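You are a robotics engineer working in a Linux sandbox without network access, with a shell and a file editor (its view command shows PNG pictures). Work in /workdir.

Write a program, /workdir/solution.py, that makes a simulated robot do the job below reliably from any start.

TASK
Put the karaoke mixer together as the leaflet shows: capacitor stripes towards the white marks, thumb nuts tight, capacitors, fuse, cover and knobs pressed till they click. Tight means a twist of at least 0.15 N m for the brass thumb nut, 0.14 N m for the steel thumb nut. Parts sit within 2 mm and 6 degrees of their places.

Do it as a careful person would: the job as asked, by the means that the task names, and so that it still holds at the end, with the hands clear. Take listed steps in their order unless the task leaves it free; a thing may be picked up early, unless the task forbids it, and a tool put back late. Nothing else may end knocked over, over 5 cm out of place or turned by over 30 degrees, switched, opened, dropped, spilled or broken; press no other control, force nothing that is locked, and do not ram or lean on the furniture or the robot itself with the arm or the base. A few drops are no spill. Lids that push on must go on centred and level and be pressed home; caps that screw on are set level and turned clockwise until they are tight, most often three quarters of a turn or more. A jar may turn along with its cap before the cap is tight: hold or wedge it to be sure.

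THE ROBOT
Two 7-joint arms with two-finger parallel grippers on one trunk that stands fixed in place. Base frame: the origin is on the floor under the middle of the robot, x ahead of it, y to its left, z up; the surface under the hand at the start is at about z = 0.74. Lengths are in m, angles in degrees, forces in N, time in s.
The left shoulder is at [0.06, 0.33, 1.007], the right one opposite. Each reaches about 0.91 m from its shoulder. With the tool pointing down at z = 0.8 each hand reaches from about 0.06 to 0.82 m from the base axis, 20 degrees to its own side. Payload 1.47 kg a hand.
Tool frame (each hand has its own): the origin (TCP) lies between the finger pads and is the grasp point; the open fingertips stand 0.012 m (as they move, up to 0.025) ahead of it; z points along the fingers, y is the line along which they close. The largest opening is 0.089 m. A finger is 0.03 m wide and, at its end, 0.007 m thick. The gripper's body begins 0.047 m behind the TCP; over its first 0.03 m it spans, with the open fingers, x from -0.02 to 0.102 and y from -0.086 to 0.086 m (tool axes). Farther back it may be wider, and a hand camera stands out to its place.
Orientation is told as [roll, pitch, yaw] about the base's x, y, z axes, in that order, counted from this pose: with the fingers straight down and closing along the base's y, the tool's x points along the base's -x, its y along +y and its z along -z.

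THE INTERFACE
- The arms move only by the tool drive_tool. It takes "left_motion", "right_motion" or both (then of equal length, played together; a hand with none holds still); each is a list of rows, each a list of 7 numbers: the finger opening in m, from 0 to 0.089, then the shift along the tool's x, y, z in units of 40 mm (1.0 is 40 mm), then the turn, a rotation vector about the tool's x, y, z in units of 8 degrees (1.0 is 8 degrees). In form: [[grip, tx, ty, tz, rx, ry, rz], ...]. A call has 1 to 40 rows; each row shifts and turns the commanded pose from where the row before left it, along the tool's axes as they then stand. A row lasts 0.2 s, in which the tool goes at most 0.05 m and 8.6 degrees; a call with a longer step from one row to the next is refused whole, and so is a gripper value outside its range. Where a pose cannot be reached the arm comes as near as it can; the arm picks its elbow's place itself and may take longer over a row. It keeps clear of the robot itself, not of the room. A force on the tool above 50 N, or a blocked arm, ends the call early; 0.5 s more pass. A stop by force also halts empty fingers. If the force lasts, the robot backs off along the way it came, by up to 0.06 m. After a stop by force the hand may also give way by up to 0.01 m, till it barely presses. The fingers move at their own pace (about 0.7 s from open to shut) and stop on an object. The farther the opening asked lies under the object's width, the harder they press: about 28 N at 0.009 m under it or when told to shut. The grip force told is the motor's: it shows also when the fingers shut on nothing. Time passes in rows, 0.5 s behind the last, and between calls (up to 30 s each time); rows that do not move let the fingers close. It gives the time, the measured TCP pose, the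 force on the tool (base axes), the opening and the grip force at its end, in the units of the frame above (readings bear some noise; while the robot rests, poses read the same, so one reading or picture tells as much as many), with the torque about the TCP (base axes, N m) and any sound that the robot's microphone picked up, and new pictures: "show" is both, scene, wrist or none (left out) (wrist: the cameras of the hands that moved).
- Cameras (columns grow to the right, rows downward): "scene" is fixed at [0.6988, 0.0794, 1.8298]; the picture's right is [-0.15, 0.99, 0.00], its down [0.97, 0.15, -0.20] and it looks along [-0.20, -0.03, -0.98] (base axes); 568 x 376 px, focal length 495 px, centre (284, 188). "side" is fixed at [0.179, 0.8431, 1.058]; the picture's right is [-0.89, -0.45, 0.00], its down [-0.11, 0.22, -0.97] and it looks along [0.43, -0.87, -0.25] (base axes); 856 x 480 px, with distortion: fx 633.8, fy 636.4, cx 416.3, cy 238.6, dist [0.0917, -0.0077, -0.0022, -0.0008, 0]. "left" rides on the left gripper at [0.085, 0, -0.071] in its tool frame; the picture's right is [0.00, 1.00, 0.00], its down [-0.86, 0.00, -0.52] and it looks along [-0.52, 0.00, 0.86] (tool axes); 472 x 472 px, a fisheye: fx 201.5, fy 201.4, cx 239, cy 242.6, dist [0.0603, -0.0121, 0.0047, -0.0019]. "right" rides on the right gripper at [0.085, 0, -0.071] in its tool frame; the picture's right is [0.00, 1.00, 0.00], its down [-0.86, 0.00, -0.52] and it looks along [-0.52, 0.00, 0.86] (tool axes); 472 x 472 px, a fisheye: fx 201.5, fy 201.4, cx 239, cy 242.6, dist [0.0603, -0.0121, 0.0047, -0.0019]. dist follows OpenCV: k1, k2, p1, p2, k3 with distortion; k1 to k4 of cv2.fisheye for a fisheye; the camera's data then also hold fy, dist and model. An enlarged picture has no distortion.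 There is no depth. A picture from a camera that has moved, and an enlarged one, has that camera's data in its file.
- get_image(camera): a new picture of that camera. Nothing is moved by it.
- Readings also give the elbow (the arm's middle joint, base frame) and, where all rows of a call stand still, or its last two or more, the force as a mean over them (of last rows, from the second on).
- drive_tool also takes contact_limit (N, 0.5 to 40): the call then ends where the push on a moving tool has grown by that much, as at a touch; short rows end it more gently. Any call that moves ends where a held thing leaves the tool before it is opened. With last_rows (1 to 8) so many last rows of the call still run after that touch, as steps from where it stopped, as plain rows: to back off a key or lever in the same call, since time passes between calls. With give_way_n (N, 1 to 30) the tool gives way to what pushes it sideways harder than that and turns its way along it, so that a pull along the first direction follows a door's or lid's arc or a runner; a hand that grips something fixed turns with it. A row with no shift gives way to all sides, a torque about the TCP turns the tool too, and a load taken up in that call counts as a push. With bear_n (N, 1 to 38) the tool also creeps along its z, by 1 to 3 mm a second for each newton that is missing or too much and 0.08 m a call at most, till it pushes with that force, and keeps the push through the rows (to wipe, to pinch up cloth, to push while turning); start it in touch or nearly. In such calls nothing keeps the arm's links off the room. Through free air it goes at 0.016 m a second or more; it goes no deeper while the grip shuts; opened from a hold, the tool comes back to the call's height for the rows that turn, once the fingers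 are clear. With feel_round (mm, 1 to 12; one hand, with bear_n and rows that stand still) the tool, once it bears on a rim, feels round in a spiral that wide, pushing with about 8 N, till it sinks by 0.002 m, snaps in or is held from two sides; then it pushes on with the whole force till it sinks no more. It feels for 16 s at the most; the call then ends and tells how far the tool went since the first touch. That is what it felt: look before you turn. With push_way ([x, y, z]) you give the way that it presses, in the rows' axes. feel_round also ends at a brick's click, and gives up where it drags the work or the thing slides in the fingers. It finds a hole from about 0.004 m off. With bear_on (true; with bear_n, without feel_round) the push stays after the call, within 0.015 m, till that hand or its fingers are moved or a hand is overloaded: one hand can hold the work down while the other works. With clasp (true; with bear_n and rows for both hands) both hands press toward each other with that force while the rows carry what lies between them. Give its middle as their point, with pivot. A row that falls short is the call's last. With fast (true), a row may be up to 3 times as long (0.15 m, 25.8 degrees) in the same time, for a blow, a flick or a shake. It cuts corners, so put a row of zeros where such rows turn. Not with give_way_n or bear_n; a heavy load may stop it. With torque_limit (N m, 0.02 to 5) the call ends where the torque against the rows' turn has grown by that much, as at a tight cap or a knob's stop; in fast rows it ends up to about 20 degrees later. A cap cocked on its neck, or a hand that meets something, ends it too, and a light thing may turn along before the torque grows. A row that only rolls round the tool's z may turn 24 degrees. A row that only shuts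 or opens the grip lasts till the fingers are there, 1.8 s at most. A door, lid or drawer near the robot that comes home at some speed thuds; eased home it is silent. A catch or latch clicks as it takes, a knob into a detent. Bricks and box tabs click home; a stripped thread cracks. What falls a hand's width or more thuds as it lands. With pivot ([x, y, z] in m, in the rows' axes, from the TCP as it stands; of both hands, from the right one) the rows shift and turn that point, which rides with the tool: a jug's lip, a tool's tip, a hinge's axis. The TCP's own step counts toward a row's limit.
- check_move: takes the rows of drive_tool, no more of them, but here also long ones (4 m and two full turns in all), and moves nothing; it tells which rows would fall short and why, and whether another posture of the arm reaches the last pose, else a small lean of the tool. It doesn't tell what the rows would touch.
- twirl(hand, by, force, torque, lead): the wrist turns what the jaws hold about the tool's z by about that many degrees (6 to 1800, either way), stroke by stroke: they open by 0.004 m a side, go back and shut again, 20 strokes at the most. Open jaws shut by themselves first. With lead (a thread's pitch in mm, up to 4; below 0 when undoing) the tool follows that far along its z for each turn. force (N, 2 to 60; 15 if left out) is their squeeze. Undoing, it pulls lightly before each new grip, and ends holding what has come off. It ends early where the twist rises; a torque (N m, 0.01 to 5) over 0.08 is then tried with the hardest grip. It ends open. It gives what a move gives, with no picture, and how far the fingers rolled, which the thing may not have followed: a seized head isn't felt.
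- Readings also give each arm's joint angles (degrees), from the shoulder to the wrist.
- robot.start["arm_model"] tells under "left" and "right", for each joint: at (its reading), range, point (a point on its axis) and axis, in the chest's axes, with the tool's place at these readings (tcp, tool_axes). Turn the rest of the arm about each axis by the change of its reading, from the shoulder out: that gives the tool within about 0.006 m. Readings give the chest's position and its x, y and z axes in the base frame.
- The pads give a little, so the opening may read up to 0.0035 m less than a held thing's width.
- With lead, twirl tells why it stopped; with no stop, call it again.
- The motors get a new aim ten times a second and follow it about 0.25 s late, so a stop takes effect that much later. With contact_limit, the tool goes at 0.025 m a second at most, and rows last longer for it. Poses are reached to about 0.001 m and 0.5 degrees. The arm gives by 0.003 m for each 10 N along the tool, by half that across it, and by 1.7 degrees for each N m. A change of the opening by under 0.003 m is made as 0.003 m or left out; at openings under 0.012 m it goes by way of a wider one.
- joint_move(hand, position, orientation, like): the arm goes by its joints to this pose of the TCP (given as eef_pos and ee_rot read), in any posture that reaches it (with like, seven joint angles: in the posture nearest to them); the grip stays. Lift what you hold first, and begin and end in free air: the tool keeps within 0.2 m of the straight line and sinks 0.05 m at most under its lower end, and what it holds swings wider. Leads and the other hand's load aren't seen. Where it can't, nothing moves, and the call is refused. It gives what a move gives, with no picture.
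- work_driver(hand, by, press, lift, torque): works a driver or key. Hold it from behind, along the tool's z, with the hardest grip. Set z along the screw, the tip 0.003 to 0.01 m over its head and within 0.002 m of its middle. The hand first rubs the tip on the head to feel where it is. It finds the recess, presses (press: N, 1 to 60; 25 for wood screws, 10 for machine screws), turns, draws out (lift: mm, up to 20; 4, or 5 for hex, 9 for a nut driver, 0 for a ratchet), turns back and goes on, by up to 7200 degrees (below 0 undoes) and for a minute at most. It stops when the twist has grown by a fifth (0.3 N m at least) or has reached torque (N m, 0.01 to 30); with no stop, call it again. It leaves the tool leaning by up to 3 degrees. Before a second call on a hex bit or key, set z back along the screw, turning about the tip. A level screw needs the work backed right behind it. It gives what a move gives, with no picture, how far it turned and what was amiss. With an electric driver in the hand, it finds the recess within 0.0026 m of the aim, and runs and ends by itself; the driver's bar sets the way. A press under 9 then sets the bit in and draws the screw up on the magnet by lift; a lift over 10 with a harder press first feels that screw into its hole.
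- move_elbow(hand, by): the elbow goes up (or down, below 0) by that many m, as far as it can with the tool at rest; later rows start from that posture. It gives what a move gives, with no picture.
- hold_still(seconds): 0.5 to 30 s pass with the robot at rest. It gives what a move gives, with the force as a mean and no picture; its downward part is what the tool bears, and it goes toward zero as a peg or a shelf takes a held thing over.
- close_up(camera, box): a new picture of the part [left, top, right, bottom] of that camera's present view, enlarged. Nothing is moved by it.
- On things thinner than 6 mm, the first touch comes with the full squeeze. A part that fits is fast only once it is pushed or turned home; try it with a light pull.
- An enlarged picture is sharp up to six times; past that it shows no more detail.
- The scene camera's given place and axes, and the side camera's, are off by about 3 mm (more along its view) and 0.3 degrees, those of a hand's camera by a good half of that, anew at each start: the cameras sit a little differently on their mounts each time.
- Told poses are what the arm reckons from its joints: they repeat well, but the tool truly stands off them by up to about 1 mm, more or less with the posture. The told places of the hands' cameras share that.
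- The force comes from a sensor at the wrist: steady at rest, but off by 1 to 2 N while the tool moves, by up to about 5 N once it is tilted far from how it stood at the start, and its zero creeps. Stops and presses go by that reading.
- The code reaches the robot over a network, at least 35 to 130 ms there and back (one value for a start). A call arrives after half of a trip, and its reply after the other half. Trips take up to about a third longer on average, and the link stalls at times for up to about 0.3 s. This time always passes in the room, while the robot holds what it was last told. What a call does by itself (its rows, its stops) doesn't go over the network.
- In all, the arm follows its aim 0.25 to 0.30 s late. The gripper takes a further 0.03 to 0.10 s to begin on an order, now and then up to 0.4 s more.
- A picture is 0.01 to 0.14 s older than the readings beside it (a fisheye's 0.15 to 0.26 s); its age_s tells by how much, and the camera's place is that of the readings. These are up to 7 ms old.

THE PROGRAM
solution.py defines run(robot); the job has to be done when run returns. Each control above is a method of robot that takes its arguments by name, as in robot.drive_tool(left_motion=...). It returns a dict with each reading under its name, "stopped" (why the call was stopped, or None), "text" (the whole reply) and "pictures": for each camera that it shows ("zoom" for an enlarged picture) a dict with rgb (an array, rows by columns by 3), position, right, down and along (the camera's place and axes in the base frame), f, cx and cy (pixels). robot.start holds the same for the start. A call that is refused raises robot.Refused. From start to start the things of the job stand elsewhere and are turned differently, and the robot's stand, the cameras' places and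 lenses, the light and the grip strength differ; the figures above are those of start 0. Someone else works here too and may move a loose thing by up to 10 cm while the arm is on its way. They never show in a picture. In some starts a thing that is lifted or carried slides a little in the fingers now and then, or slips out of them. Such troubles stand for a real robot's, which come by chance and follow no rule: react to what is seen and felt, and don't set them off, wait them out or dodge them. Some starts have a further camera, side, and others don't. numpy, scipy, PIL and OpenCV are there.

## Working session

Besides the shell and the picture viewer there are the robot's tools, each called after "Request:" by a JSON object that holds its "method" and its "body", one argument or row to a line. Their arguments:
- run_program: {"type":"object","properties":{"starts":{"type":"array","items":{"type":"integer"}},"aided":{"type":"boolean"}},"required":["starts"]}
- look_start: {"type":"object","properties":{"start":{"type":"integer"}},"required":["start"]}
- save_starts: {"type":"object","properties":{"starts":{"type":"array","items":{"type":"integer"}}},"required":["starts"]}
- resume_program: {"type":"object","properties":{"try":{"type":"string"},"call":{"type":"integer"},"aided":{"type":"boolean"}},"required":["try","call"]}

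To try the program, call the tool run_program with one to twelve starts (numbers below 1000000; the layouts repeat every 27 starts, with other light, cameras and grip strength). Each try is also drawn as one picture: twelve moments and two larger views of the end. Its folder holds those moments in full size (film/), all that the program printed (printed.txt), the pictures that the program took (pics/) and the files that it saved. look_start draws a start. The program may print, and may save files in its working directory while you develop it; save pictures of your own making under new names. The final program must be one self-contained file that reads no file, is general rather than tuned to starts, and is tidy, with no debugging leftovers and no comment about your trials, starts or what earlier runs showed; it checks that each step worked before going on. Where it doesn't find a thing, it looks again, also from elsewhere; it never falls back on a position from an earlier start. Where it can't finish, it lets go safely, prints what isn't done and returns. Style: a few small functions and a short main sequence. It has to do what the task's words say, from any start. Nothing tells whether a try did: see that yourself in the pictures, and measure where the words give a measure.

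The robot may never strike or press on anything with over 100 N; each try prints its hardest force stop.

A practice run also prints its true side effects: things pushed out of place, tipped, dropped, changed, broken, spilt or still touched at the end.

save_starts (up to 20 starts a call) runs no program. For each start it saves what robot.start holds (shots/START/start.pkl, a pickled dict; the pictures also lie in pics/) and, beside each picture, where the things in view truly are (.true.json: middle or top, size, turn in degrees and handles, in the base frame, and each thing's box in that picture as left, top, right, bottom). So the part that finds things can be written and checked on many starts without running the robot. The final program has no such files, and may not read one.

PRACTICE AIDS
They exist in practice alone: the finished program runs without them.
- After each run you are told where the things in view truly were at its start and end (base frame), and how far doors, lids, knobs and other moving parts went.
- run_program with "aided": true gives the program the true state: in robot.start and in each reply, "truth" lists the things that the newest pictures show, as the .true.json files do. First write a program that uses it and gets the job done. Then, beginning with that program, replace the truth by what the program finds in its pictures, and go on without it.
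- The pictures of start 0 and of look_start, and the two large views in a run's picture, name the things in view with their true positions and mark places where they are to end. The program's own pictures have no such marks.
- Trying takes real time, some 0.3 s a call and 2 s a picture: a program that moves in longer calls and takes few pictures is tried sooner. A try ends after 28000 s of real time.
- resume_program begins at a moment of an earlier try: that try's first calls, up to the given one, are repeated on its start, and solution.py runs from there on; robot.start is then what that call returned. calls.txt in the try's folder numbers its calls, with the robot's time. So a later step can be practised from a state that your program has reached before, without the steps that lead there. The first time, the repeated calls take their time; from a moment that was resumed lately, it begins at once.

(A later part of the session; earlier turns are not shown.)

```bash
cd /workdir && wc -l src/*.py && cat src/a_head.py src/b_parts.py
```

```text
  168 src/a_head.py
   90 src/b_parts.py
  286 src/c_vision.py
  172 src/d_arm.py
  154 src/e_world.py
   93 src/f_plan.py
  133 src/g_grasp.py
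  286 src/h_steps.py
 1382 total
"""Puts the karaoke mixer together.

Every part is described by a few blocks and drums. The hand cameras find the parts by matching
the edges and colours of these shapes, on the bench, in the fingers and on the chassis.
Lengths are in mm, angles in degrees, and poses are 4 x 4 matrices in the base frame.
"""
from collections import defaultdict, namedtuple
from copy import copy
from dataclasses import dataclass, replace
from functools import cache
from itertools import islice, product

import cv2
import numpy as np
from scipy.ndimage import correlate1d
from scipy.spatial import Delaunay
from scipy.spatial.transform import Rotation

BENCH = 740.0
UP = np.array([0.0, 0.0, 1.0])
CUBE = np.array([(x, y, z) for x in (-1, 1) for y in (-1, 1) for z in (-1, 1)], float)


class Setback(Exception):
    """A step did not work out; the text tells how."""


class DeadEnd(Setback):
    """A setback that another try will not mend."""


# ---------------------------------------------------------------- poses and shapes

def shift(x=0.0, y=0.0, z=0.0):
    pose = np.eye(4)
    pose[:3, 3] = x, y, z
    return pose


def turn(x=0.0, y=0.0, z=0.0):
    pose = np.eye(4)
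    pose[:3, :3] = cv2.Rodrigues(np.radians([x, y, z]))[0]
    return pose


def turn_of(pose):
    return Rotation.from_matrix(pose[:3, :3]).as_rotvec(degrees=True)


def inverse(pose):
    return np.linalg.inv(pose)


def apply(pose, points):
    return np.asarray(points, float) @ pose[:3, :3].T + pose[:3, 3]


def nudge(by):
    """A shift by by[:3] with a turn by by[3:]."""
    return shift(*by[:3]) @ turn(*by[3:])


def length(vectors):
    return np.linalg.norm(vectors, axis=-1)


def bearing(vector):
    return np.degrees(np.arctan2(vector[1], vector[0]))


def wrapped(angle):
    return (angle + 180) % 360 - 180


def near(pose, other, distance, angle):
    return length((pose - other)[:3, 3]) < distance and length(turn_of(inverse(pose) @ other)) < angle


Solid = namedtuple("Solid", "round middle half colour")


def block(x, y, width, depth, foot, top, colour=None):
    return Solid(False, (x, y, (foot + top) / 2), (width / 2, depth / 2, (top - foot) / 2), colour)


def drum(x, y, diameter, foot, top, colour=None):
    return block(x, y, diameter, diameter, foot, top, colour)._replace(round=True)


def corners(solids):
    """The corners of the box around these solids."""
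    middles, halves = np.array([solid[1:3] for solid in solids]).swapaxes(0, 1)
    return np.where(CUBE < 0, (middles - halves).min(0), (middles + halves).max(0))


def grid(reach, step):
    """Level shifts that fill a disc."""
    line = np.arange(-int(reach / step), int(reach / step) + 1) * step
    shifts = np.stack(np.meshgrid(line, line, [0.0]), -1).reshape(-1, 3)
    return shifts[length(shifts) < 1.1 * reach]


def lattice(count, step):
    """Shifts that fill a cube, so many steps to each side."""
    return step * np.array(list(product(range(-count, count + 1), repeat=3)))


def line(solid, place, axis, spacing):
    count = int(2 * solid.half[axis] / spacing)
    ways = np.tile(np.eye(3)[axis], (count, 1))
    return np.hstack([solid.middle + (place + ways * np.linspace(-1, 1, count + 2)[1:-1, None]) * solid.half, ways])


@cache
def rims(solid, spacing):
    """Rows of a point and a direction along the edges of a solid."""
    levels = (1, -1) if solid.half[2] > 0.3 else (1,)
    if solid.round:
        angle = np.linspace(0, 2 * np.pi, max(12, int(6.3 * solid.half[0] / spacing)), endpoint=False)
        cos, sin = np.cos(angle), np.sin(angle)
        return np.vstack([np.c_[solid.middle + np.c_[cos, sin, 0 * cos + z] * solid.half, -sin, cos, 0 * cos] for z in levels])
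    lines = [((x, y, 0), 2) for x in (-1, 1) for y in (-1, 1)]
    lines += [each for side in (-1, 1) for z in levels for each in (((0, side, z), 0), ((side, 0, z), 1))]
    return np.vstack([line(solid, place, axis, spacing) for place, axis in lines])


def faces(solid, spacing):
    """Points on the faces of a block."""
    cube = np.stack(np.meshgrid(*[np.linspace(-1, 1, 2 + int(1.8 * half / spacing)) for half in solid.half]), -1)
    return solid.middle + cube[abs(cube).max(-1) == 1] * solid.half


def outline(solids, eye, spacing):
    """The edge points that a body turns to the eye, and the edges' directions."""
    edges = [rims(solid, spacing) for solid in solids]
    for solid in solids:
        away = (eye - solid.middle)[:2]
        if solid.round and solid.half[2] > spacing and length(away) > 1.5 * solid.half[0]:
            sides = np.radians(bearing(away)) + np.arccos(solid.half[0] / length(away)) * np.array([-1, 1])
            edges += [line(solid, (np.cos(side), np.sin(side), 0), 2, spacing) for side in sides]
    edges = np.vstack(edges)
    edges = edges[entries(solids, eye, edges[:, :3], -0.1).min(0) > 0.997]
    return edges[:, :3], edges[:, 3:]


def entries(solids, eye, points, grow=0.0):
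    """How far along each ray from the eye to a point (0 to 1) it enters each solid; inf if never."""
    start = np.float32(eye - [solid.middle for solid in solids]).T[..., None]
    half = np.maximum(np.float32([solid.half for solid in solids]) + grow, 1e-3).T[..., None]
    ray = np.float32(points - eye + 1e-6).T.copy()[:, None]
    middle, spread = -start / ray, half / abs(ray)
    enter, leave = (middle - spread).max(0), (middle + spread).min(0)
    drums = np.array([solid.round for solid in solids])
    (x, y, _), square = start[:, drums], ray[0] ** 2 + ray[1] ** 2
    nearest = -(ray[0] * x + ray[1] * y) / square
    chord = half[0, drums] ** 2 * square - (ray[0] * y - ray[1] * x) ** 2
    chord = np.sign(chord) * np.sqrt(abs(chord)) / square
    enter[drums], leave[drums] = np.maximum(enter[drums], nearest - chord), np.minimum(leave[drums], nearest + chord)
    return np.where((enter <= leave) & (enter > 0), enter, np.inf)


def in_sight(bodies, eye, points):
    """Which points no body (solids, pose) hides from the eye."""
    clear = np.ones(len(points), bool)
    for solids, pose in bodies:
        back = inverse(pose)
        clear &= entries(solids, apply(back, eye), apply(back, points), 1.0).min(0) > 0.997
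    return clear


# ---------------------------------------------------------------- the kit

@dataclass(eq=False)
class Kind:
    name: str
    mark: str                    # the colour that gives it away
    solids: list
    symmetry: int                # how many turns about z look alike; 0 for all
    spans: tuple = (None, None)  # width between the fingers when they close along x, along y
    grip: tuple = (0, 0, 0)      # where the fingertips go
    sure: float = 0.48           # the least agreement with a picture from close by


POTS = (-20, 8, 36, 69)
CHASSIS = Kind("chassis", "green", [
    block(0, 0, 233.6, 127.6, 4.5, 6.7, "pale"), block(30, 33, 151, 42.8, 8.7, 10.4, "green"),
    block(82, 33, 18.2, 21.3, 10.4, 10.6, "pale"), block(41, 33, 10, 22.8, 10.5, 20.6, "black"),
    drum(-81, 33, 6, 7, 46.2), drum(-81, 33, 4, 47.5, 47.6),
    *[block(x, 16, 12.2, 7, 10.4, 10.6, "pale") for x in (-26, 8)],
    *[drum(x, 33, 23.9, 10.5, 17.8) for x in (-26, 8)],
    *[block(x, -33, 6, 35.9, 7, 15.9, "black") for x in (-70, 0, 70)],
    *[drum(x, -33, 9, 7, 15.9) for x in (-101, 101)], *[drum(x, -33, 4.9, 16, 44.4) for x in (-101, 101)],
    *[block(82 + x, 33, 2.5, 26.4, 10.5, 15.5, "pale") for x in (-14.7, 14.7)],
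    *[block(82, 33 + y, 20.4, 2.5, 10.5, 15.5, "pale") for y in (-18.7, 18.7)],
    *[block(x, 33, 2.5, 40, 7, 18) for x in (-110.5, 110.5)],
    *[block(x, 33 + y, 14, 2.5, 7, 18) for x in (-47, 59) for y in (-24.5, 24.5)]], 1, (6, None), (0, -33, 8))
TRANSFORMER = Kind("transformer", "orange", [
    drum(0, 0, 46.5, 2.5, 21.8, "orange"), drum(0, 0, 48.4, 7, 17.2), drum(0, 0, 7.3, 0, 21.9)],
    0, (48, 48), (0, 0, 12))
DISC = Kind("clamp disc", "black", [
    drum(0, 0, 35.3, 0, 2, "pale"), drum(0, 0, 17.7, 2, 7, "pale"), drum(0, 0, 7, 7, 7.1, "black")],
    0, (18, 18), (0, 0, 0.3), sure=0.66)
BRASS_NUT = Kind("brass thumb nut", "brass", [
    drum(0, 0, 24.4, 0, 11, "brass"), drum(0, 0, 6.6, 11, 11.1, "black")], 0, (25, 25), (0, 0, 1.5))
STEEL_NUT = Kind("steel thumb nut", "black", [
    drum(0, 0, 19.2, 0, 11, "pale"), drum(0, 0, 5.7, 11, 11.1, "black")], 0, (20, 20), (0, 0, 1.5))
CAPACITOR = Kind("capacitor", "black", [
    drum(0, 0, 18, 0.3, 31.2, "black"), drum(0, 0, 14, 31.9, 32, "pale")], 0, (18, 18), (0, 0, 14))
FUSE = Kind("fuse", "red", [
    block(0, 0, 5.5, 18.8, 7, 20, "red"), *[block(0, y, 0.8, 5.2, 0, 7, "pale") for y in (-4.6, 4.6)]],
    2, (5.6, 19), (0, 0, 9))
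HEAT_SINK = Kind("heat sink", "black", [
    block(0, 0, 25.9, 33.9, 0.3, 3, "black"), *[block(0, y, 25.8, 1.8, 3, 36, "black") for y in np.linspace(-16, 16, 7)]],
    2, (26, 34), (0, 0, 14))
BOARD = Kind("tone board", "tan", [
    block(0, 0, 213.9, 42, 1.5, 2, "tan"), *[drum(x, 0, 6, 0, 2.1) for x in (-101, 101)],
    *[block(x, 0, 15.6, 15.7, 2.2, 13, "green") for x in POTS], *[drum(x, 0, 6, 13, 27.7) for x in POTS],
    *[block(-62, y, 31.5, 2.6, 2, 6.6, "black") for y in (-13.8, 13.8)],
    *[block(-62 + x, 0, 2.6, 17.5, 2, 6.6, "black") for x in (-23.8, 23.8)]], 1, (None, 16), (8, 0, 3))
RADIO = Kind("radio module", "red", [
    block(0, 0, 43.4, 23.6, 0.3, 16.7, "black"), block(-6.9, 3.6, 23.7, 9.7, 17, 17.1, "red"),
    block(13.1, 4.1, 11.5, 5.5, 17, 17.1), *[block(x, -6, 6.6, 4.7, 17, 17.1, "pale") for x in (-14.7, -4.9, 4.9, 14.7)]],
    1, (44, 24), (0, 0, 6.5))
FACE_PLATE = Kind("face plate", "blue", [
    block(0, 0, 229.6, 57.5, 0, 26.8, "blue"), block(-62, 0, 47, 27, 26.9, 27, "other"),
    *[drum(x, 0, 8.9, 26.9, 27) for x in POTS], *[drum(x, 0, 5.7, 26.9, 27) for x in (-101, 101)]],
    1, (None, 58), (0, 0, 12))
KNOB = Kind("black knob", "cyan", [
    drum(0, 0, 17.5, 0.4, 14.5, "black"), drum(0, 0, 12, 15.9, 16, "cyan")], 0, (17, 17), (0, 0, 3))
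BIG_KNOB = Kind("silver knob", "cyan", [
    drum(0, 0, 25.3, 0.4, 14.5, "pale"), drum(0, 0, 19.9, 15.9, 16, "cyan")], 0, (25, 25), (0, 0, 3))
COVER = Kind("cover", "black", [
    block(0, 0, 229.5, 57.7, 0, 47.7, "black"),
    *[block(side * x, 0, 2.9, 33.8, 47.9, 48) for side in (-1, 1) for x in range(60, 101, 8)]],
    2, (None, 58), (0, 0, 33))
LEAFLET = Kind("leaflet", "blue", [
    block(0, 50.5, 420, 95, -0.1, 0, "pale"), block(120, 28, 124, 32, 0.3, 0.4, "blue"),
    block(120, 67, 124, 32, 0.3, 0.4, "black"), block(-40, 52.5, 160, 91, 0.1, 0.2),
    block(-160, 52.5, 80, 91, 0.1, 0.2)], 1)

SHEET = [block(0, y, 420, 8, -90, 0) for y in range(4, 316, 8)]  # the whole leaflet with its prop
WALL = [block(0, 325, 2400, 400, 0, 900)]

Step = namedtuple("Step", "kind seat entry turns lean force torque", defaults=(0, 0))
STEPS = [  # seat on the chassis, height at which the part may first touch, turns that fit, most lean of the hand
    Step(TRANSFORMER, (-81, 33, 7), 48, 24, 17),
    Step(DISC, (-81, 33, 31), 48, 24, 17),
    Step(BRASS_NUT, (-81, 33, 38), 48, 24, 0.5, torque=0.22),
    *[Step(CAPACITOR, (x, 33, 10.6), 19, 1, 10, force=26) for x in (-26, 8)],
    Step(FUSE, (41, 33, 13.6), 21, 2, 37, force=26),
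    Step(HEAT_SINK, (82, 33, 10.6), 16, 2, 17),
    Step(BOARD, (0, -33, 16), 45, 1, 10),
    Step(RADIO, (-62, -33, 18), 23, 1, 17),
    Step(FACE_PLATE, (0, -33, 7), 45, 1, 10),
    *[Step(STEEL_NUT, (x, -33, 34), 45, 24, 0.5, torque=0.21) for x in (-101, 101)],
    Step(BIG_KNOB, (POTS[3], -33, 35.8), 44, 24, 10, force=26),
    *[Step(KNOB, (x, -33, 35.8), 44, 24, 10, force=26) for x in POTS[:3]],
    Step(COVER, (0, 33, 9), 52, 2, 10, force=26)]
```

```bash
cd /workdir && cat src/c_vision.py src/d_arm.py
```

```text
# ---------------------------------------------------------------- seeing

HUES = {"red": 357, "orange": 22, "tan": 33, "brass": 45, "green": 135, "cyan": 205, "blue": 228}
REACHES = (2, 1.5, 1, 1, 0.7, 0.5)
NONE = np.zeros((1, 3))


def camera_pose(picture):
    pose = shift(*np.multiply(picture["position"], 1000))
    pose[:3, :3] = Rotation.from_matrix(np.c_[picture["right"], picture["down"], picture["along"]]).as_matrix()
    return pose


def sample(image, pixels):
    return cv2.remap(image, pixels, None, cv2.INTER_LINEAR, borderMode=cv2.BORDER_REPLICATE)


class View:
    """An enlarged picture, the camera's pose and the bodies (solids, pose) that may block its sight."""

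    def __init__(self, picture, pose, blockers):
        self.rgb = cv2.GaussianBlur(picture["rgb"].astype(np.float32), (0, 0), 0.8)
        self.pose, self.eye, self.focal = pose, pose[:3, 3], picture["f"]
        self.matrix = pose[:3, :3] @ [[self.focal, 0, 0], [0, self.focal, 0], [picture["cx"], picture["cy"], 1]]
        self.blockers, self.maps = [], {}
        self.block(blockers)

    def block(self, bodies):
        for solids, pose in bodies:
            pixels = self.project(apply(pose, corners(solids)))
            self.blockers.append((pixels.min(0), pixels.max(0), (solids, pose)))

    def behind(self, bodies):
        """The same view with these bodies in the way, too."""
        view = copy(self)
        view.blockers = list(self.blockers)
        view.block(bodies)
        return view

    def project(self, points, shifts=0 * UP):
        points, shifts = np.float32((points - self.eye) @ self.matrix), np.float32(shifts @ self.matrix)
        x, y, depth = (points[..., axis] + shifts[..., axis] for axis in range(3))
        depth = np.maximum(depth, np.float32(1))
        return np.stack([x / depth, y / depth], -1)

    def rays(self, pixels):
        return np.c_[pixels, np.ones(len(pixels))] @ inverse(self.matrix)

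    def pixel_size(self, point):
        return max((point - self.eye) @ self.pose[:3, 2], 50) / self.focal

    def frames(self, pixels):
        """Whether the region of these pixels reaches into the picture."""
        pixels = pixels.reshape(-1, 2)
        return (pixels.max(0) > 0).all() and (pixels.min(0) < self.rgb.shape[1::-1]).all()

    def inside(self, pixels):
        (rows, columns, _), x, y = self.rgb.shape, pixels[..., 0], pixels[..., 1]
        return (x > 3) & (x < columns - 4) & (y > 3) & (y < rows - 4)

    def unblocked(self, points):
        pixels = self.project(points)
        low, high = pixels.min(0, initial=np.inf), pixels.max(0, initial=-np.inf)
        bodies = [body for start, end, body in self.blockers if (start < high).all() and (end > low).all()]
        return in_sight(bodies, self.eye, points)

    def shows(self, points):
        return self.inside(self.project(points)) & self.unblocked(points)

    def likeness(self, colour):
        """How much each pixel has that colour, 0 to 1, with the grey bench taken as white."""
        if colour not in self.maps:
            pixels = self.rgb[::5, ::5].reshape(-1, 3) + 1
            greyness = pixels.min(1) / pixels.max(1)
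            greys = pixels[greyness >= min(0.65, np.quantile(greyness, 0.7))]
            white = np.median(greys[greys[:, 1] >= 0.6 * np.quantile(greys[:, 1], 0.9)], 0)
            hue, saturation, value = cv2.split(cv2.cvtColor(self.rgb / white, cv2.COLOR_RGB2HSV))
            vivid, black = np.clip((saturation - 0.12) / 0.25, 0, 1), np.clip((0.8 - value) / 0.4, 0, 1)
            self.maps.update(black=black, pale=(1 - vivid) * np.clip((value - 0.4) / 0.3, 0, 1))
            for name, middle in HUES.items():
                self.maps[name] = vivid * (value > 0.12) * np.clip((abs(abs(hue - middle) - 180) - 162) / 9, 0, 1)
        return self.maps[colour]

    def edge_map(self, blur):
        """For each pixel, the doubled angle across the edge there, as a vector that is long for plain edges."""
        if blur not in self.maps and blur > 1:
            self.maps[blur] = np.clip(cv2.GaussianBlur(self.edge_map(1), (0, 0), 0.5 * blur) * blur ** 0.6, -1, 1)
        elif blur not in self.maps:
            right, down = cv2.Sobel(self.rgb, -1, 1, 0) / 8, cv2.Sobel(self.rgb, -1, 0, 1) / 8
            products = right ** 2 - down ** 2, 2 * right * down, right ** 2 + down ** 2
            cos, sin, strength = (sum(cv2.split(each)) for each in products)
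            strength = cv2.dilate(strength, np.ones((3, 3)))[..., None]
            self.maps[blur] = cv2.merge([cos, sin]) / (strength + 2 * np.sqrt(strength) + 1)
        return self.maps[blur]

    def darkness(self, rim, shifts, reach):
        """How much darker the picture is just inside these points of a rim than just outside, for each shift."""
        pixels, grey = self.project(rim, shifts[:, None]), np.sqrt(self.rgb[..., 1])
        spokes = pixels - pixels.mean(1, keepdims=True)
        spokes *= 2 * reach / self.pixel_size(rim[0]) / length(spokes)[..., None]
        return ((sample(grey, pixels + spokes) - sample(grey, pixels - spokes)) * self.inside(pixels)).mean(1)

    def surface(self, solids, pose):
        """Points that a body shows to this view, and some beside it, by the colour to expect."""
        middle, size, angle = cv2.minAreaRect(self.project(apply(pose, corners(solids))))
        box = cv2.boxPoints((middle, tuple(np.add(size, 0.25 * min(size))), angle))
        spread = np.outer(np.arange(150 + 20 * len(solids)), (0.7548777, 0.5698403)) % 1
        rays = self.rays(box[0] + spread @ (box[[1, 3]] - box[0])) * self.pixel_size(pose[:3, 3]) * self.focal
        enter = entries(solids, apply(inverse(pose), self.eye), apply(inverse(pose), self.eye + rays))
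        hit = np.isfinite(enter.min(0))
        colours = np.where(hit, np.array([solid.colour or "" for solid in solids])[enter.argmin(0)], "other")
        points = self.eye + rays * np.where(hit, enter.min(0), 1)[:, None]
        return {colour: points[colours == colour] for colour in set(colours) - {""}}

    def edges(self, solids, pose):
        """The edge points of a body that this view shows, and the edges' directions, in the body's frame."""
        points, ways = outline(solids, apply(inverse(pose), self.eye), np.clip(max(solids[0].half) / 20, 0.6, 2))
        shown = self.shows(apply(pose, points))
        return points[shown], ways[shown]

    def nearest_edges(self, points, ways, reach):
        """For each edge point: the direction across it, how far off the picture's edge is, and how plain."""
        across = np.cross(points - self.eye, ways)
        across /= length(across)[:, None] + 1e-9
        pixel = self.pixel_size(points.mean(0))
        reach = max(reach, 2 * pixel)
        offsets = np.arange(-reach - pixel, reach + 1.1 * pixel, pixel / 2)
        lines = points[:, None] + offsets[:, None] * across[:, None]
        profile = sum(sample(self.rgb, self.project(lines, k * pixel * ways[:, None])) for k in (-1.5, 0, 1.5)) / 3
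        slope = length(profile[:, 2:] - profile[:, :-2])
        before, here, after = slope[:, :-2], slope[:, 1:-1], slope[:, 2:]
        peaks = here * ((here > before) & (here >= after))
        best = np.arange(len(points)), (peaks * np.exp(-(offsets[2:-2] / reach) ** 2)).argmax(1)
        between = np.clip((after - before)[best] / (abs(2 * here - before - after)[best] + 1e-6), -1, 1)
        return across, offsets[2:-2][best[1]] + between * pixel / 4, np.clip((peaks[best] - 2) / 8, 0, 1)

    def pulls(self, pose, edges, reach, frame):
        """Weighted equations (last column: the right side) for a nudge in this frame that brings the edges home."""
        points = apply(pose, edges[0])
        across, gap, plain = self.nearest_edges(points, edges[1] @ pose[:3, :3].T, reach)
        pixel = self.pixel_size(points.mean(0))
        weight = np.sqrt(plain / (1 + (gap / max(0.4 * reach, 0.6 * pixel)) ** 2)) / (0.3 + pixel)
        lever = np.radians(np.cross(points - frame[:3, 3], across))
        return weight[:, None] * np.column_stack([across @ frame[:3, :3], lever @ frame[:3, :3], gap])


def fit(solids, guess, views, slack, frame=None, reaches=REACHES):
    """Draws a body onto the edges in the views, by a nudge in the frame's axes of about the slack at most."""
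    frame = shift(*guess[:3, 3]) if frame is None else frame
    outlines = [(view, view.edges(solids, guess)) for view in views]
    pose, moved, stiffness = guess, np.zeros(6), 1 / np.maximum(slack, 0.001)
    for reach in reaches:
        pulls = [view.pulls(pose, edges, reach, frame) for view, edges in outlines if len(edges[0])]
        equations = np.vstack([*pulls, np.c_[np.diag(stiffness), -moved * stiffness]])
        moved += np.linalg.lstsq(equations[:, :-1], equations[:, -1], rcond=None)[0]
        pose = frame @ nudge(moved) @ inverse(frame) @ guess
    return pose


def agreement(solids, mark, pose, views, shifts=NONE, blur=0.3):
    """How well a body's edges and colours agree with the views, 0 to 1, for each shift of its pose.

    Without a colour to mark it only the edges count, and a fair number of them will do for the whole."""
    sums, counts, wholes = defaultdict(float), defaultdict(float), defaultdict(float)
    for view in views:
        if not view.frames(view.project(apply(pose, corners(solids)), shifts[:, None])):
            continue
        points, ways = outline(solids, apply(inverse(pose), view.eye), max(blur, max(solids[0].half) / 25, 1.2))
        points, ways = apply(pose, points), ways @ pose[:3, :3].T
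        along = 2 * np.radians(bearing((view.project(points, ways) - view.project(points)).T))
        edge_map = view.edge_map(2 ** round(np.log2(np.clip(blur / view.pixel_size(pose[:3, 3]), 1, 16))))
        for name, points in {"edges": points, **(view.surface(solids, pose) if mark else {})}.items():
            pixels = view.project(points, shifts[:, None])
            if name == "edges":
                found = sample(edge_map, pixels)
                found = -found[..., 0] * np.cos(along) - found[..., 1] * np.sin(along)
            else:
                found = 1 - sample(view.likeness(mark), pixels) if name == "other" else sample(view.likeness(name), pixels)
            shown = view.inside(pixels) & view.unblocked(points)
            sums[name] += (found * shown).sum(1)
            counts[name] += shown.sum(1)
            wholes[name] = max(wholes[name], len(points)) if mark else 120
    means = {name: sums[name] / np.maximum(counts[name], 0.6 * wholes[name]) for name in sums}
    edges, marked = means.pop("edges", np.zeros(len(shifts))), means.pop(mark, 0)
    return (2 * edges + marked + sum(means.values()) / max(len(means), 1)) / 4 if mark else edges


def best_of(kind, pose, views, shifts, blur, turns=NONE, pivot=UP):
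    """The best (agreement, pose) among these shifts and these turns about the pivot."""
    poses = [shift(*pivot) @ turn(*by) @ shift(*-pivot) @ pose for by in turns]
    scores = np.array([agreement(kind.solids, kind.mark, each, views, shifts, blur) for each in poses])
    best, place = np.unravel_index(scores.argmax(), scores.shape)
    return scores.max(), shift(*shifts[place]) @ poses[best]


def symmetry(kind, pose):
    return kind.symmetry if abs(pose[2, 2]) > 0.7 else 1


def with_stripe(pose, views):
    """The pose of a standing capacitor, turned so that its -y points at the white wedge on its top.

    The light patch on the rim tells roughly where that is, unless the fingers shade it; the wedge's sides tell exactly."""
    angles = np.radians(np.arange(360))
    circle = np.c_[np.sin(angles), -np.cos(angles), 0 * angles]
    patch, sides = np.zeros((2, 360))
    for view in views:
        top = fit(CAPACITOR.solids[1:], pose, [view], (1, 1, 0, 0, 0, 0), reaches=REACHES[2:])
        rings = apply(top, [radius * circle + 32 * UP for radius in (5, 5.5, 6, 7.8, 8.2, 8.6)])
        light = np.sqrt(sample(view.rgb, view.project(rings)))
        if view.shows(rings[4]).all():
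            patch += correlate1d(light[3:].min(2).mean(0), np.repeat([-1, 1, -1], [26, 51, 26]), mode="wrap")
        if view.shows(rings[0]).all():
            sides += length(correlate1d(light, np.arange(-3, 4), axis=1, mode="wrap")).sum(0)
    yaws = patch.argmax() + np.array(sorted(range(-24, 25), key=abs))
    return pose @ turn(z=yaws[(np.roll(sides, 25) * np.roll(sides, -25))[yaws % 360].argmax()])


def rated(kind, pose, views):
    """A fitted pose with its agreement before it."""
    pose = with_stripe(pose, views) if kind is CAPACITOR and pose[2, 2] > 0.7 else pose
    return agreement(kind.solids, kind.mark, pose, views)[0], pose


def sharpen(kind, pose, views, step, twist):
    """Tries ever smaller shifts and turns on the bench around a rough pose, and ends with a fit."""
    turns = np.outer(range(-2, 3), UP) if symmetry(kind, pose) else NONE
    while step > 1.3:
        step, twist, middle = step / 2.5, twist / 2.5, apply(pose, kind.solids[0].middle)
        pose = best_of(kind, pose, views, grid(5 * step, step), step, twist * turns, middle)[1]
    return rated(kind, fit(kind.solids, pose, views, (3, 3, 0, 0, 0, 5 if turns.any() else 0)), views)


def tumble(kind, pose, views):
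    """Like sharpen, for a thing that may lie at any height and tilt. It takes views from several sides."""
    size = max(kind.solids[0].half)
    for step in np.geomspace(2 + size / 20, 0.7, 7):
        for axis in pose[:3, :3].T:
            turns, middle = np.outer(range(-2, 3), axis) * step * 80 / (size + 10), apply(pose, kind.solids[0].middle)
            pose = best_of(kind, pose, views, lattice(2, step), step, turns, middle)[1]
    return rated(kind, fit(kind.solids, pose, views, (2, 2, 2, 3, 3, 3)), views)


def slide(kind, guess, views, frame, slack):
    """The (agreement, pose) of a thing that is most likely near the guess, but may be off along the axis with the most slack."""
    shifts = np.outer(np.arange(-10, 10, 0.5), frame[:3, np.argmax(slack)])
    rough = best_of(kind, guess, views, shifts, 0.6)[1]
    close, far = (rated(kind, fit(kind.solids, start, views, slack, frame, REACHES[2:]), views) for start in (guess, rough))
    return far if far[0] > close[0] + 0.03 else close


def sightings(mark, height, views):
    """Places at that height where a patch of this solid's size and colour shows, plainest first."""
    found = []
    for view in views:
        size = min(mark.half[:2]) * view.focal / (view.eye[2] - height)
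        likeness = view.likeness(mark.colour)
        patch = cv2.stackBlur(likeness, (int(2.5 * size) | 1,) * 2) - cv2.blur(likeness, (int(6 * size) | 1,) * 2)
        rows, columns = np.nonzero((patch > 0.08) & (patch == cv2.dilate(patch, np.ones((int(3 * size) | 1,) * 2))))
        rays = view.rays(np.c_[columns, rows])
        places = view.eye + rays * (height - view.eye[2]) / rays[:, 2:]
        shown = view.shows(places) & (length(places - view.eye) < 600)
        found += zip(patch[rows, columns][shown], places[shown])
    places = np.zeros((0, 3))
    for _, place in sorted(found, key=lambda each: -each[0]):
        if (length(places - place) > max(mark.half[:2])).all():
            places = np.vstack([places, place])
    return places


def search(kind, rest, views, vacant):
    """Where a thing that rests on the bench in this way may be: (agreement, pose), best first."""
    mark = next(solid for solid in kind.solids if solid.colour == kind.mark)
    middle, step = apply(rest, mark.middle), max(1.5, min(mark.half[:2]) / 4, max(mark.half) / 14)
    shifts = grid(0.8 * max(mark.half) + 2 * step, step)
    yaws = np.arange(0, 360 / symmetry(kind, rest), 12) if symmetry(kind, rest) else [0]
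    yaws = np.arange(-24, 25, 4) if kind is LEAFLET else yaws
    places = [place for place in sightings(mark, BENCH + middle[2], views) if vacant(place)]
    sketch = replace(kind, solids=kind.solids[:8])
    rough = [best_of(sketch, shift(*place - middle) @ rest, views, shifts, step, np.outer(some, UP), place)
             for place in places[:150 // len(yaws)] for some in np.array_split(yaws, 1 + len(yaws) // 6)]
    rough = sorted((each for each in rough if vacant(each[1][:3, 3])), key=lambda each: -each[0])
    found = [sharpen(kind, pose, views, step, 12) for score, pose in rough[:12] if score > 0.7 * rough[0][0]]
    return sorted(found, key=lambda each: -each[0])


# ---------------------------------------------------------------- the arms

DOWN = np.diag([-1.0, 1.0, -1.0, 1.0])
STILL = [0.0] * 6
CAMERA = block(93.5, 0, 35, 32, -99, -66)
TIP = np.vstack([np.linspace(*ends, 12) for ends in (  # the outline that a wide open fingertip shows to the camera
    ((-14.65, 44.4, 0), (-14.65, 44.4, 8)), ((-10, 44.4, 10.58), (10, 44.4, 10.58)),
    ((15, 47.6, 10.45), (15, 50.8, 10.45)), ((15, 52, 8), (15, 52, 0)))])


def tool_pose(place, yaw, lean=(0, 0, 0)):
    return shift(*place) @ turn(*lean) @ turn(z=yaw) @ DOWN


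def yaw_of(poses):
    return bearing([poses[..., 1, 1] - poses[..., 0, 0], -poses[..., 1, 0] - poses[..., 0, 1]])


def lean_of(pose):
    return turn_of(pose @ DOWN @ turn(z=-yaw_of(pose)))


def fingertip(width):
    """How far the fingertips stand ahead of the tool's origin at this opening."""
    return np.interp(width, [0, 20, 30, 50, 70, 88.8], [24.8, 25.6, 25.2, 23, 18.8, 12.4])


def hand(width):
    tip = fingertip(width)
    finger = ((1.1, 29, 2.2, 38.5, 1.7), (4.75, 29.4, 5.1, 38.5, 0.9), (9.6, 29, 4.6, 38.5, 17.5),
              (10, 30, 20, 55, 39), (15, 30, 40, 70, 53), (22 - width / 19, 30, 64 - width / 9.5, 100, 68))
    return [*[block(0, side * (width / 2 + y), broad, thick, tip - start, tip - end)
              for side in (-1, 1) for y, broad, thick, start, end in finger],
            block(4, 0, 48, 98, -130, -47), block(-42, 0, 24, 34, -118, -81), drum(0, 0, 90, -300, -130)]


@cache
def skin(width):
    """Points all over the hand, closest on the fingers."""
    *blocks, wrist = hand(width)
    return np.vstack([*[faces(solid, 4 if solid.half[1] < 3 else 8) for solid in (*blocks, CAMERA)], rims(wrist, 8)[:, :3]])


class Arm:
    def __init__(self, robot, name):
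        self.robot, self.name, self.side = robot, name, 1 if name == "left" else -1
        model = robot.start["arm_model"][name]
        self.shoulder = 1000 * np.add(robot.start["chest position"], model["point"][0])
        self.roll_sense = -np.sign(np.dot(model["axis"][6], model["tool_axes"][2]))
        self.aim = self.home = tool_pose((400, 420 * self.side, 950), 45 * self.side)
        self.opening, self.clicks = 89, 0
        self.read(robot.start)
        self.lens = robot.start["pictures"][name]
        self.mount = inverse(self.pose) @ camera_pose(self.lens)
        self.load = None   # the part in the fingers, with its pose in the tool's frame
        self.level = None  # how an upright tool stood in the tool's frame when the part was gripped
        self.shunned = []  # poses at which something went wrong

    def read(self, reply):
        self.pose = shift(*np.multiply(reply[self.name + "_eef_pos"], 1000))
        self.pose[:3, :3] = Rotation.from_euler("xyz", reply[self.name + "_ee_rot"], degrees=True).as_matrix()
        self.pose = self.pose @ DOWN
        self.width = 1000 * reply[self.name + "_gripper_width"]
        self.elbow = np.multiply(reply[self.name + "_elbow"], 1000)
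        self.joints = reply[self.name + "_joint angles"]
        self.roll = 180 + self.roll_sense * self.joints[6]
        self.clicks += any(sound in str(reply.get("heard")) for sound in ("snap", "click"))
        return reply

    def roll_at(self, poses):
        """The last joint's angle at these poses: 0 and 360 are its stops, with the camera towards the shoulder."""
        return (yaw_of(poses) - bearing((poses[..., :3, 3] - self.shoulder).T).T) % 360

    def strain(self, poses):
        """A cost that grows near a shunned pose, the end of the reach, the last joint's stops and a straight wrist."""
        axis = poses[..., :3, 2]
        way = poses[..., :3, 3] - 247 * axis - self.shoulder
        stretch = np.hypot(length(np.cross(way, axis)) - 76, (way * axis).sum(-1))
        twist = abs(self.roll_at(poses) - 180) + 40 * length(axis[..., :2])
        outward = (way * axis)[..., :2].sum(-1) / length(way[..., :2])
        shun = sum(8 * np.exp(-(((poses - pose) * (1, 1, 1, 0.02)) ** 2).sum((-1, -2))) for pose in self.shunned)
        return (shun + np.interp(stretch, [180, 260, 590, 632, 645, 900], [100, 0, 0, 6, 100, 999])
                + np.interp(twist, [0, 145, 163, 173], [0, 1, 8, 100]) + np.interp(outward, [0.66, 0.78], [0, 100]))

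    def unflip_wrist(self):
        """Brings a wrist that has folded over back to how it was at first, high above the bench."""
        place, yaw = np.array([480, 300 * self.side, 1020]), 90 * self.side
        self.follow(shift(z=100) @ self.pose, tool_pose(place, yaw))
        self.read(self.robot.joint_move(hand=self.name, position=(place / 1000).tolist(), orientation=[0, 0, yaw],
                                        like=self.robot.start[self.name + "_joint angles"]))
        log("UNFLIPPED", self.joints)

    def raise_elbow(self):
        """Lifts an elbow that has swung aside, as the joints would soon run out of range with it there."""
        way = self.pose[:3, 3] - 247 * self.pose[:3, 2] - self.shoulder
        if abs(np.cross(way, self.elbow - self.shoulder)[2]) > 50 * length(way[:2]):
            self.read(self.robot.move_elbow(hand=self.name, by=0.2))
            log("elbow", REC.last[self.name + "_joint angles"], self.elbow)

    def path(self, goals, step):
        """Poses that lead through the goals, turning the way that keeps the last joint off its stops."""
        poses = [self.pose]
        roll = self.roll + wrapped(self.roll_at(self.pose) - self.roll)
        for goal in goals:
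            start = poses[-1]
            lean, yaw, swing = lean_of(start), yaw_of(start), wrapped(yaw_of(goal) - yaw_of(start))
            roll += swing - bearing(goal[:3, 3] - self.shoulder) + bearing(start[:3, 3] - self.shoulder)
            if not -10 < roll < 370:
                swing, roll = swing + roll % 360 - roll, roll % 360
            way, sway = goal[:3, 3] - start[:3, 3], lean_of(goal) - lean
            count = int(max(length(way) / step, (length(sway) + abs(swing)) / 8.3) + 0.999)
            poses += [tool_pose(start[:3, 3] + way * t, yaw + swing * t, lean + sway * t)
                      for t in np.linspace(0, 1, count + 1)[1:]]
        return poses

    def bulk(self):
        """Points on the hand and on what it holds, in the tool's frame."""
        return np.vstack([skin(round(max(self.width, self.opening))), *([self.load.region()] if self.load else [])])

    def holds(self):
        return self.width > self.opening + 3

    def drive(self, rows, **options):
        for first in range(0, len(rows), 40):
            motion = [[float(value) for value in (self.opening / 1000, *row)] for row in rows[first:first + 40]]
            reply = self.read(self.robot.drive_tool(**{self.name + "_motion": motion}, **options))
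            if self.load and not self.holds():
                raise Setback(f"the {self.load.kind.name} left the fingers")
            if reply["stopped"]:
                break
        return reply

    def follow(self, *goals, step=45, **options):
        poses, self.aim = self.path(goals, step), goals[-1]
        steps = [inverse(a) @ b for a, b in zip(poses, poses[1:])]
        return self.drive([[*(each[:3, 3] / 40), *(turn_of(each) / 8)] for each in steps] + [STILL], **options)

    def move(self, *goals, step=45):
        """Goes through the goals in free air, and makes sure that it arrives."""
        stopped = self.follow(*goals, step=step)["stopped"]
        if not stopped and near(self.pose, goals[-1], 25, 10) and not near(self.pose, goals[-1], 4, 3):
            self.follow(goals[-1])
        if not near(self.pose, goals[-1], 4, 3):
            if self.joints[5] < 0:
                self.unflip_wrist()
            raise Setback(f"the {self.name} hand did not get to its place")

    def set_fingers(self, opening):
        self.opening = round(np.clip(opening, 0, 89))
        self.drive([STILL])

    def look(self, regions, blockers=()):
        """Enlarged pictures of these regions, each given by some points, once the arm is at rest."""
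        self.read(self.robot.hold_still(seconds=0.5))
        blockers = [(hand(self.width), self.pose), *blockers]
        return [View(self.close_up(points), self.pose @ self.mount, blockers) for points in regions]

    def look_at_tips(self):
        """The outline of each wide open fingertip and a view of it, both in the tool's frame."""
        self.set_fingers(89)
        return [(tip, View(self.close_up(apply(self.pose, tip)), self.mount, [])) for tip in (TIP * (1, -1, 1), TIP)]

    def close_up(self, points):
        seen, lens = apply(inverse(self.pose @ self.mount), points), self.lens
        flat = np.clip(seen[:, :2] / np.maximum(seen[:, 2:], 1), -1.3, 1.3)
        square = (flat.max(0) + flat.min(0)) / 2 + CUBE[::2, :2] * np.clip(np.ptp(flat, axis=0).max() / 2, 0.15, 0.85)
        matrix = np.array([[lens["f"], 0, lens["cx"]], [0, lens["fy"], lens["cy"]], [0, 0, 1]])
        box = np.sort(cv2.fisheye.distortPoints(square[None], matrix, np.array(lens["dist"]))[0], 0)[1:3]
        box = np.clip(box, 0, lens["rgb"].shape[1::-1]).round().astype(int).ravel().tolist()
        return self.robot.close_up(camera=self.name, box=box)["pictures"]["zoom"]
```

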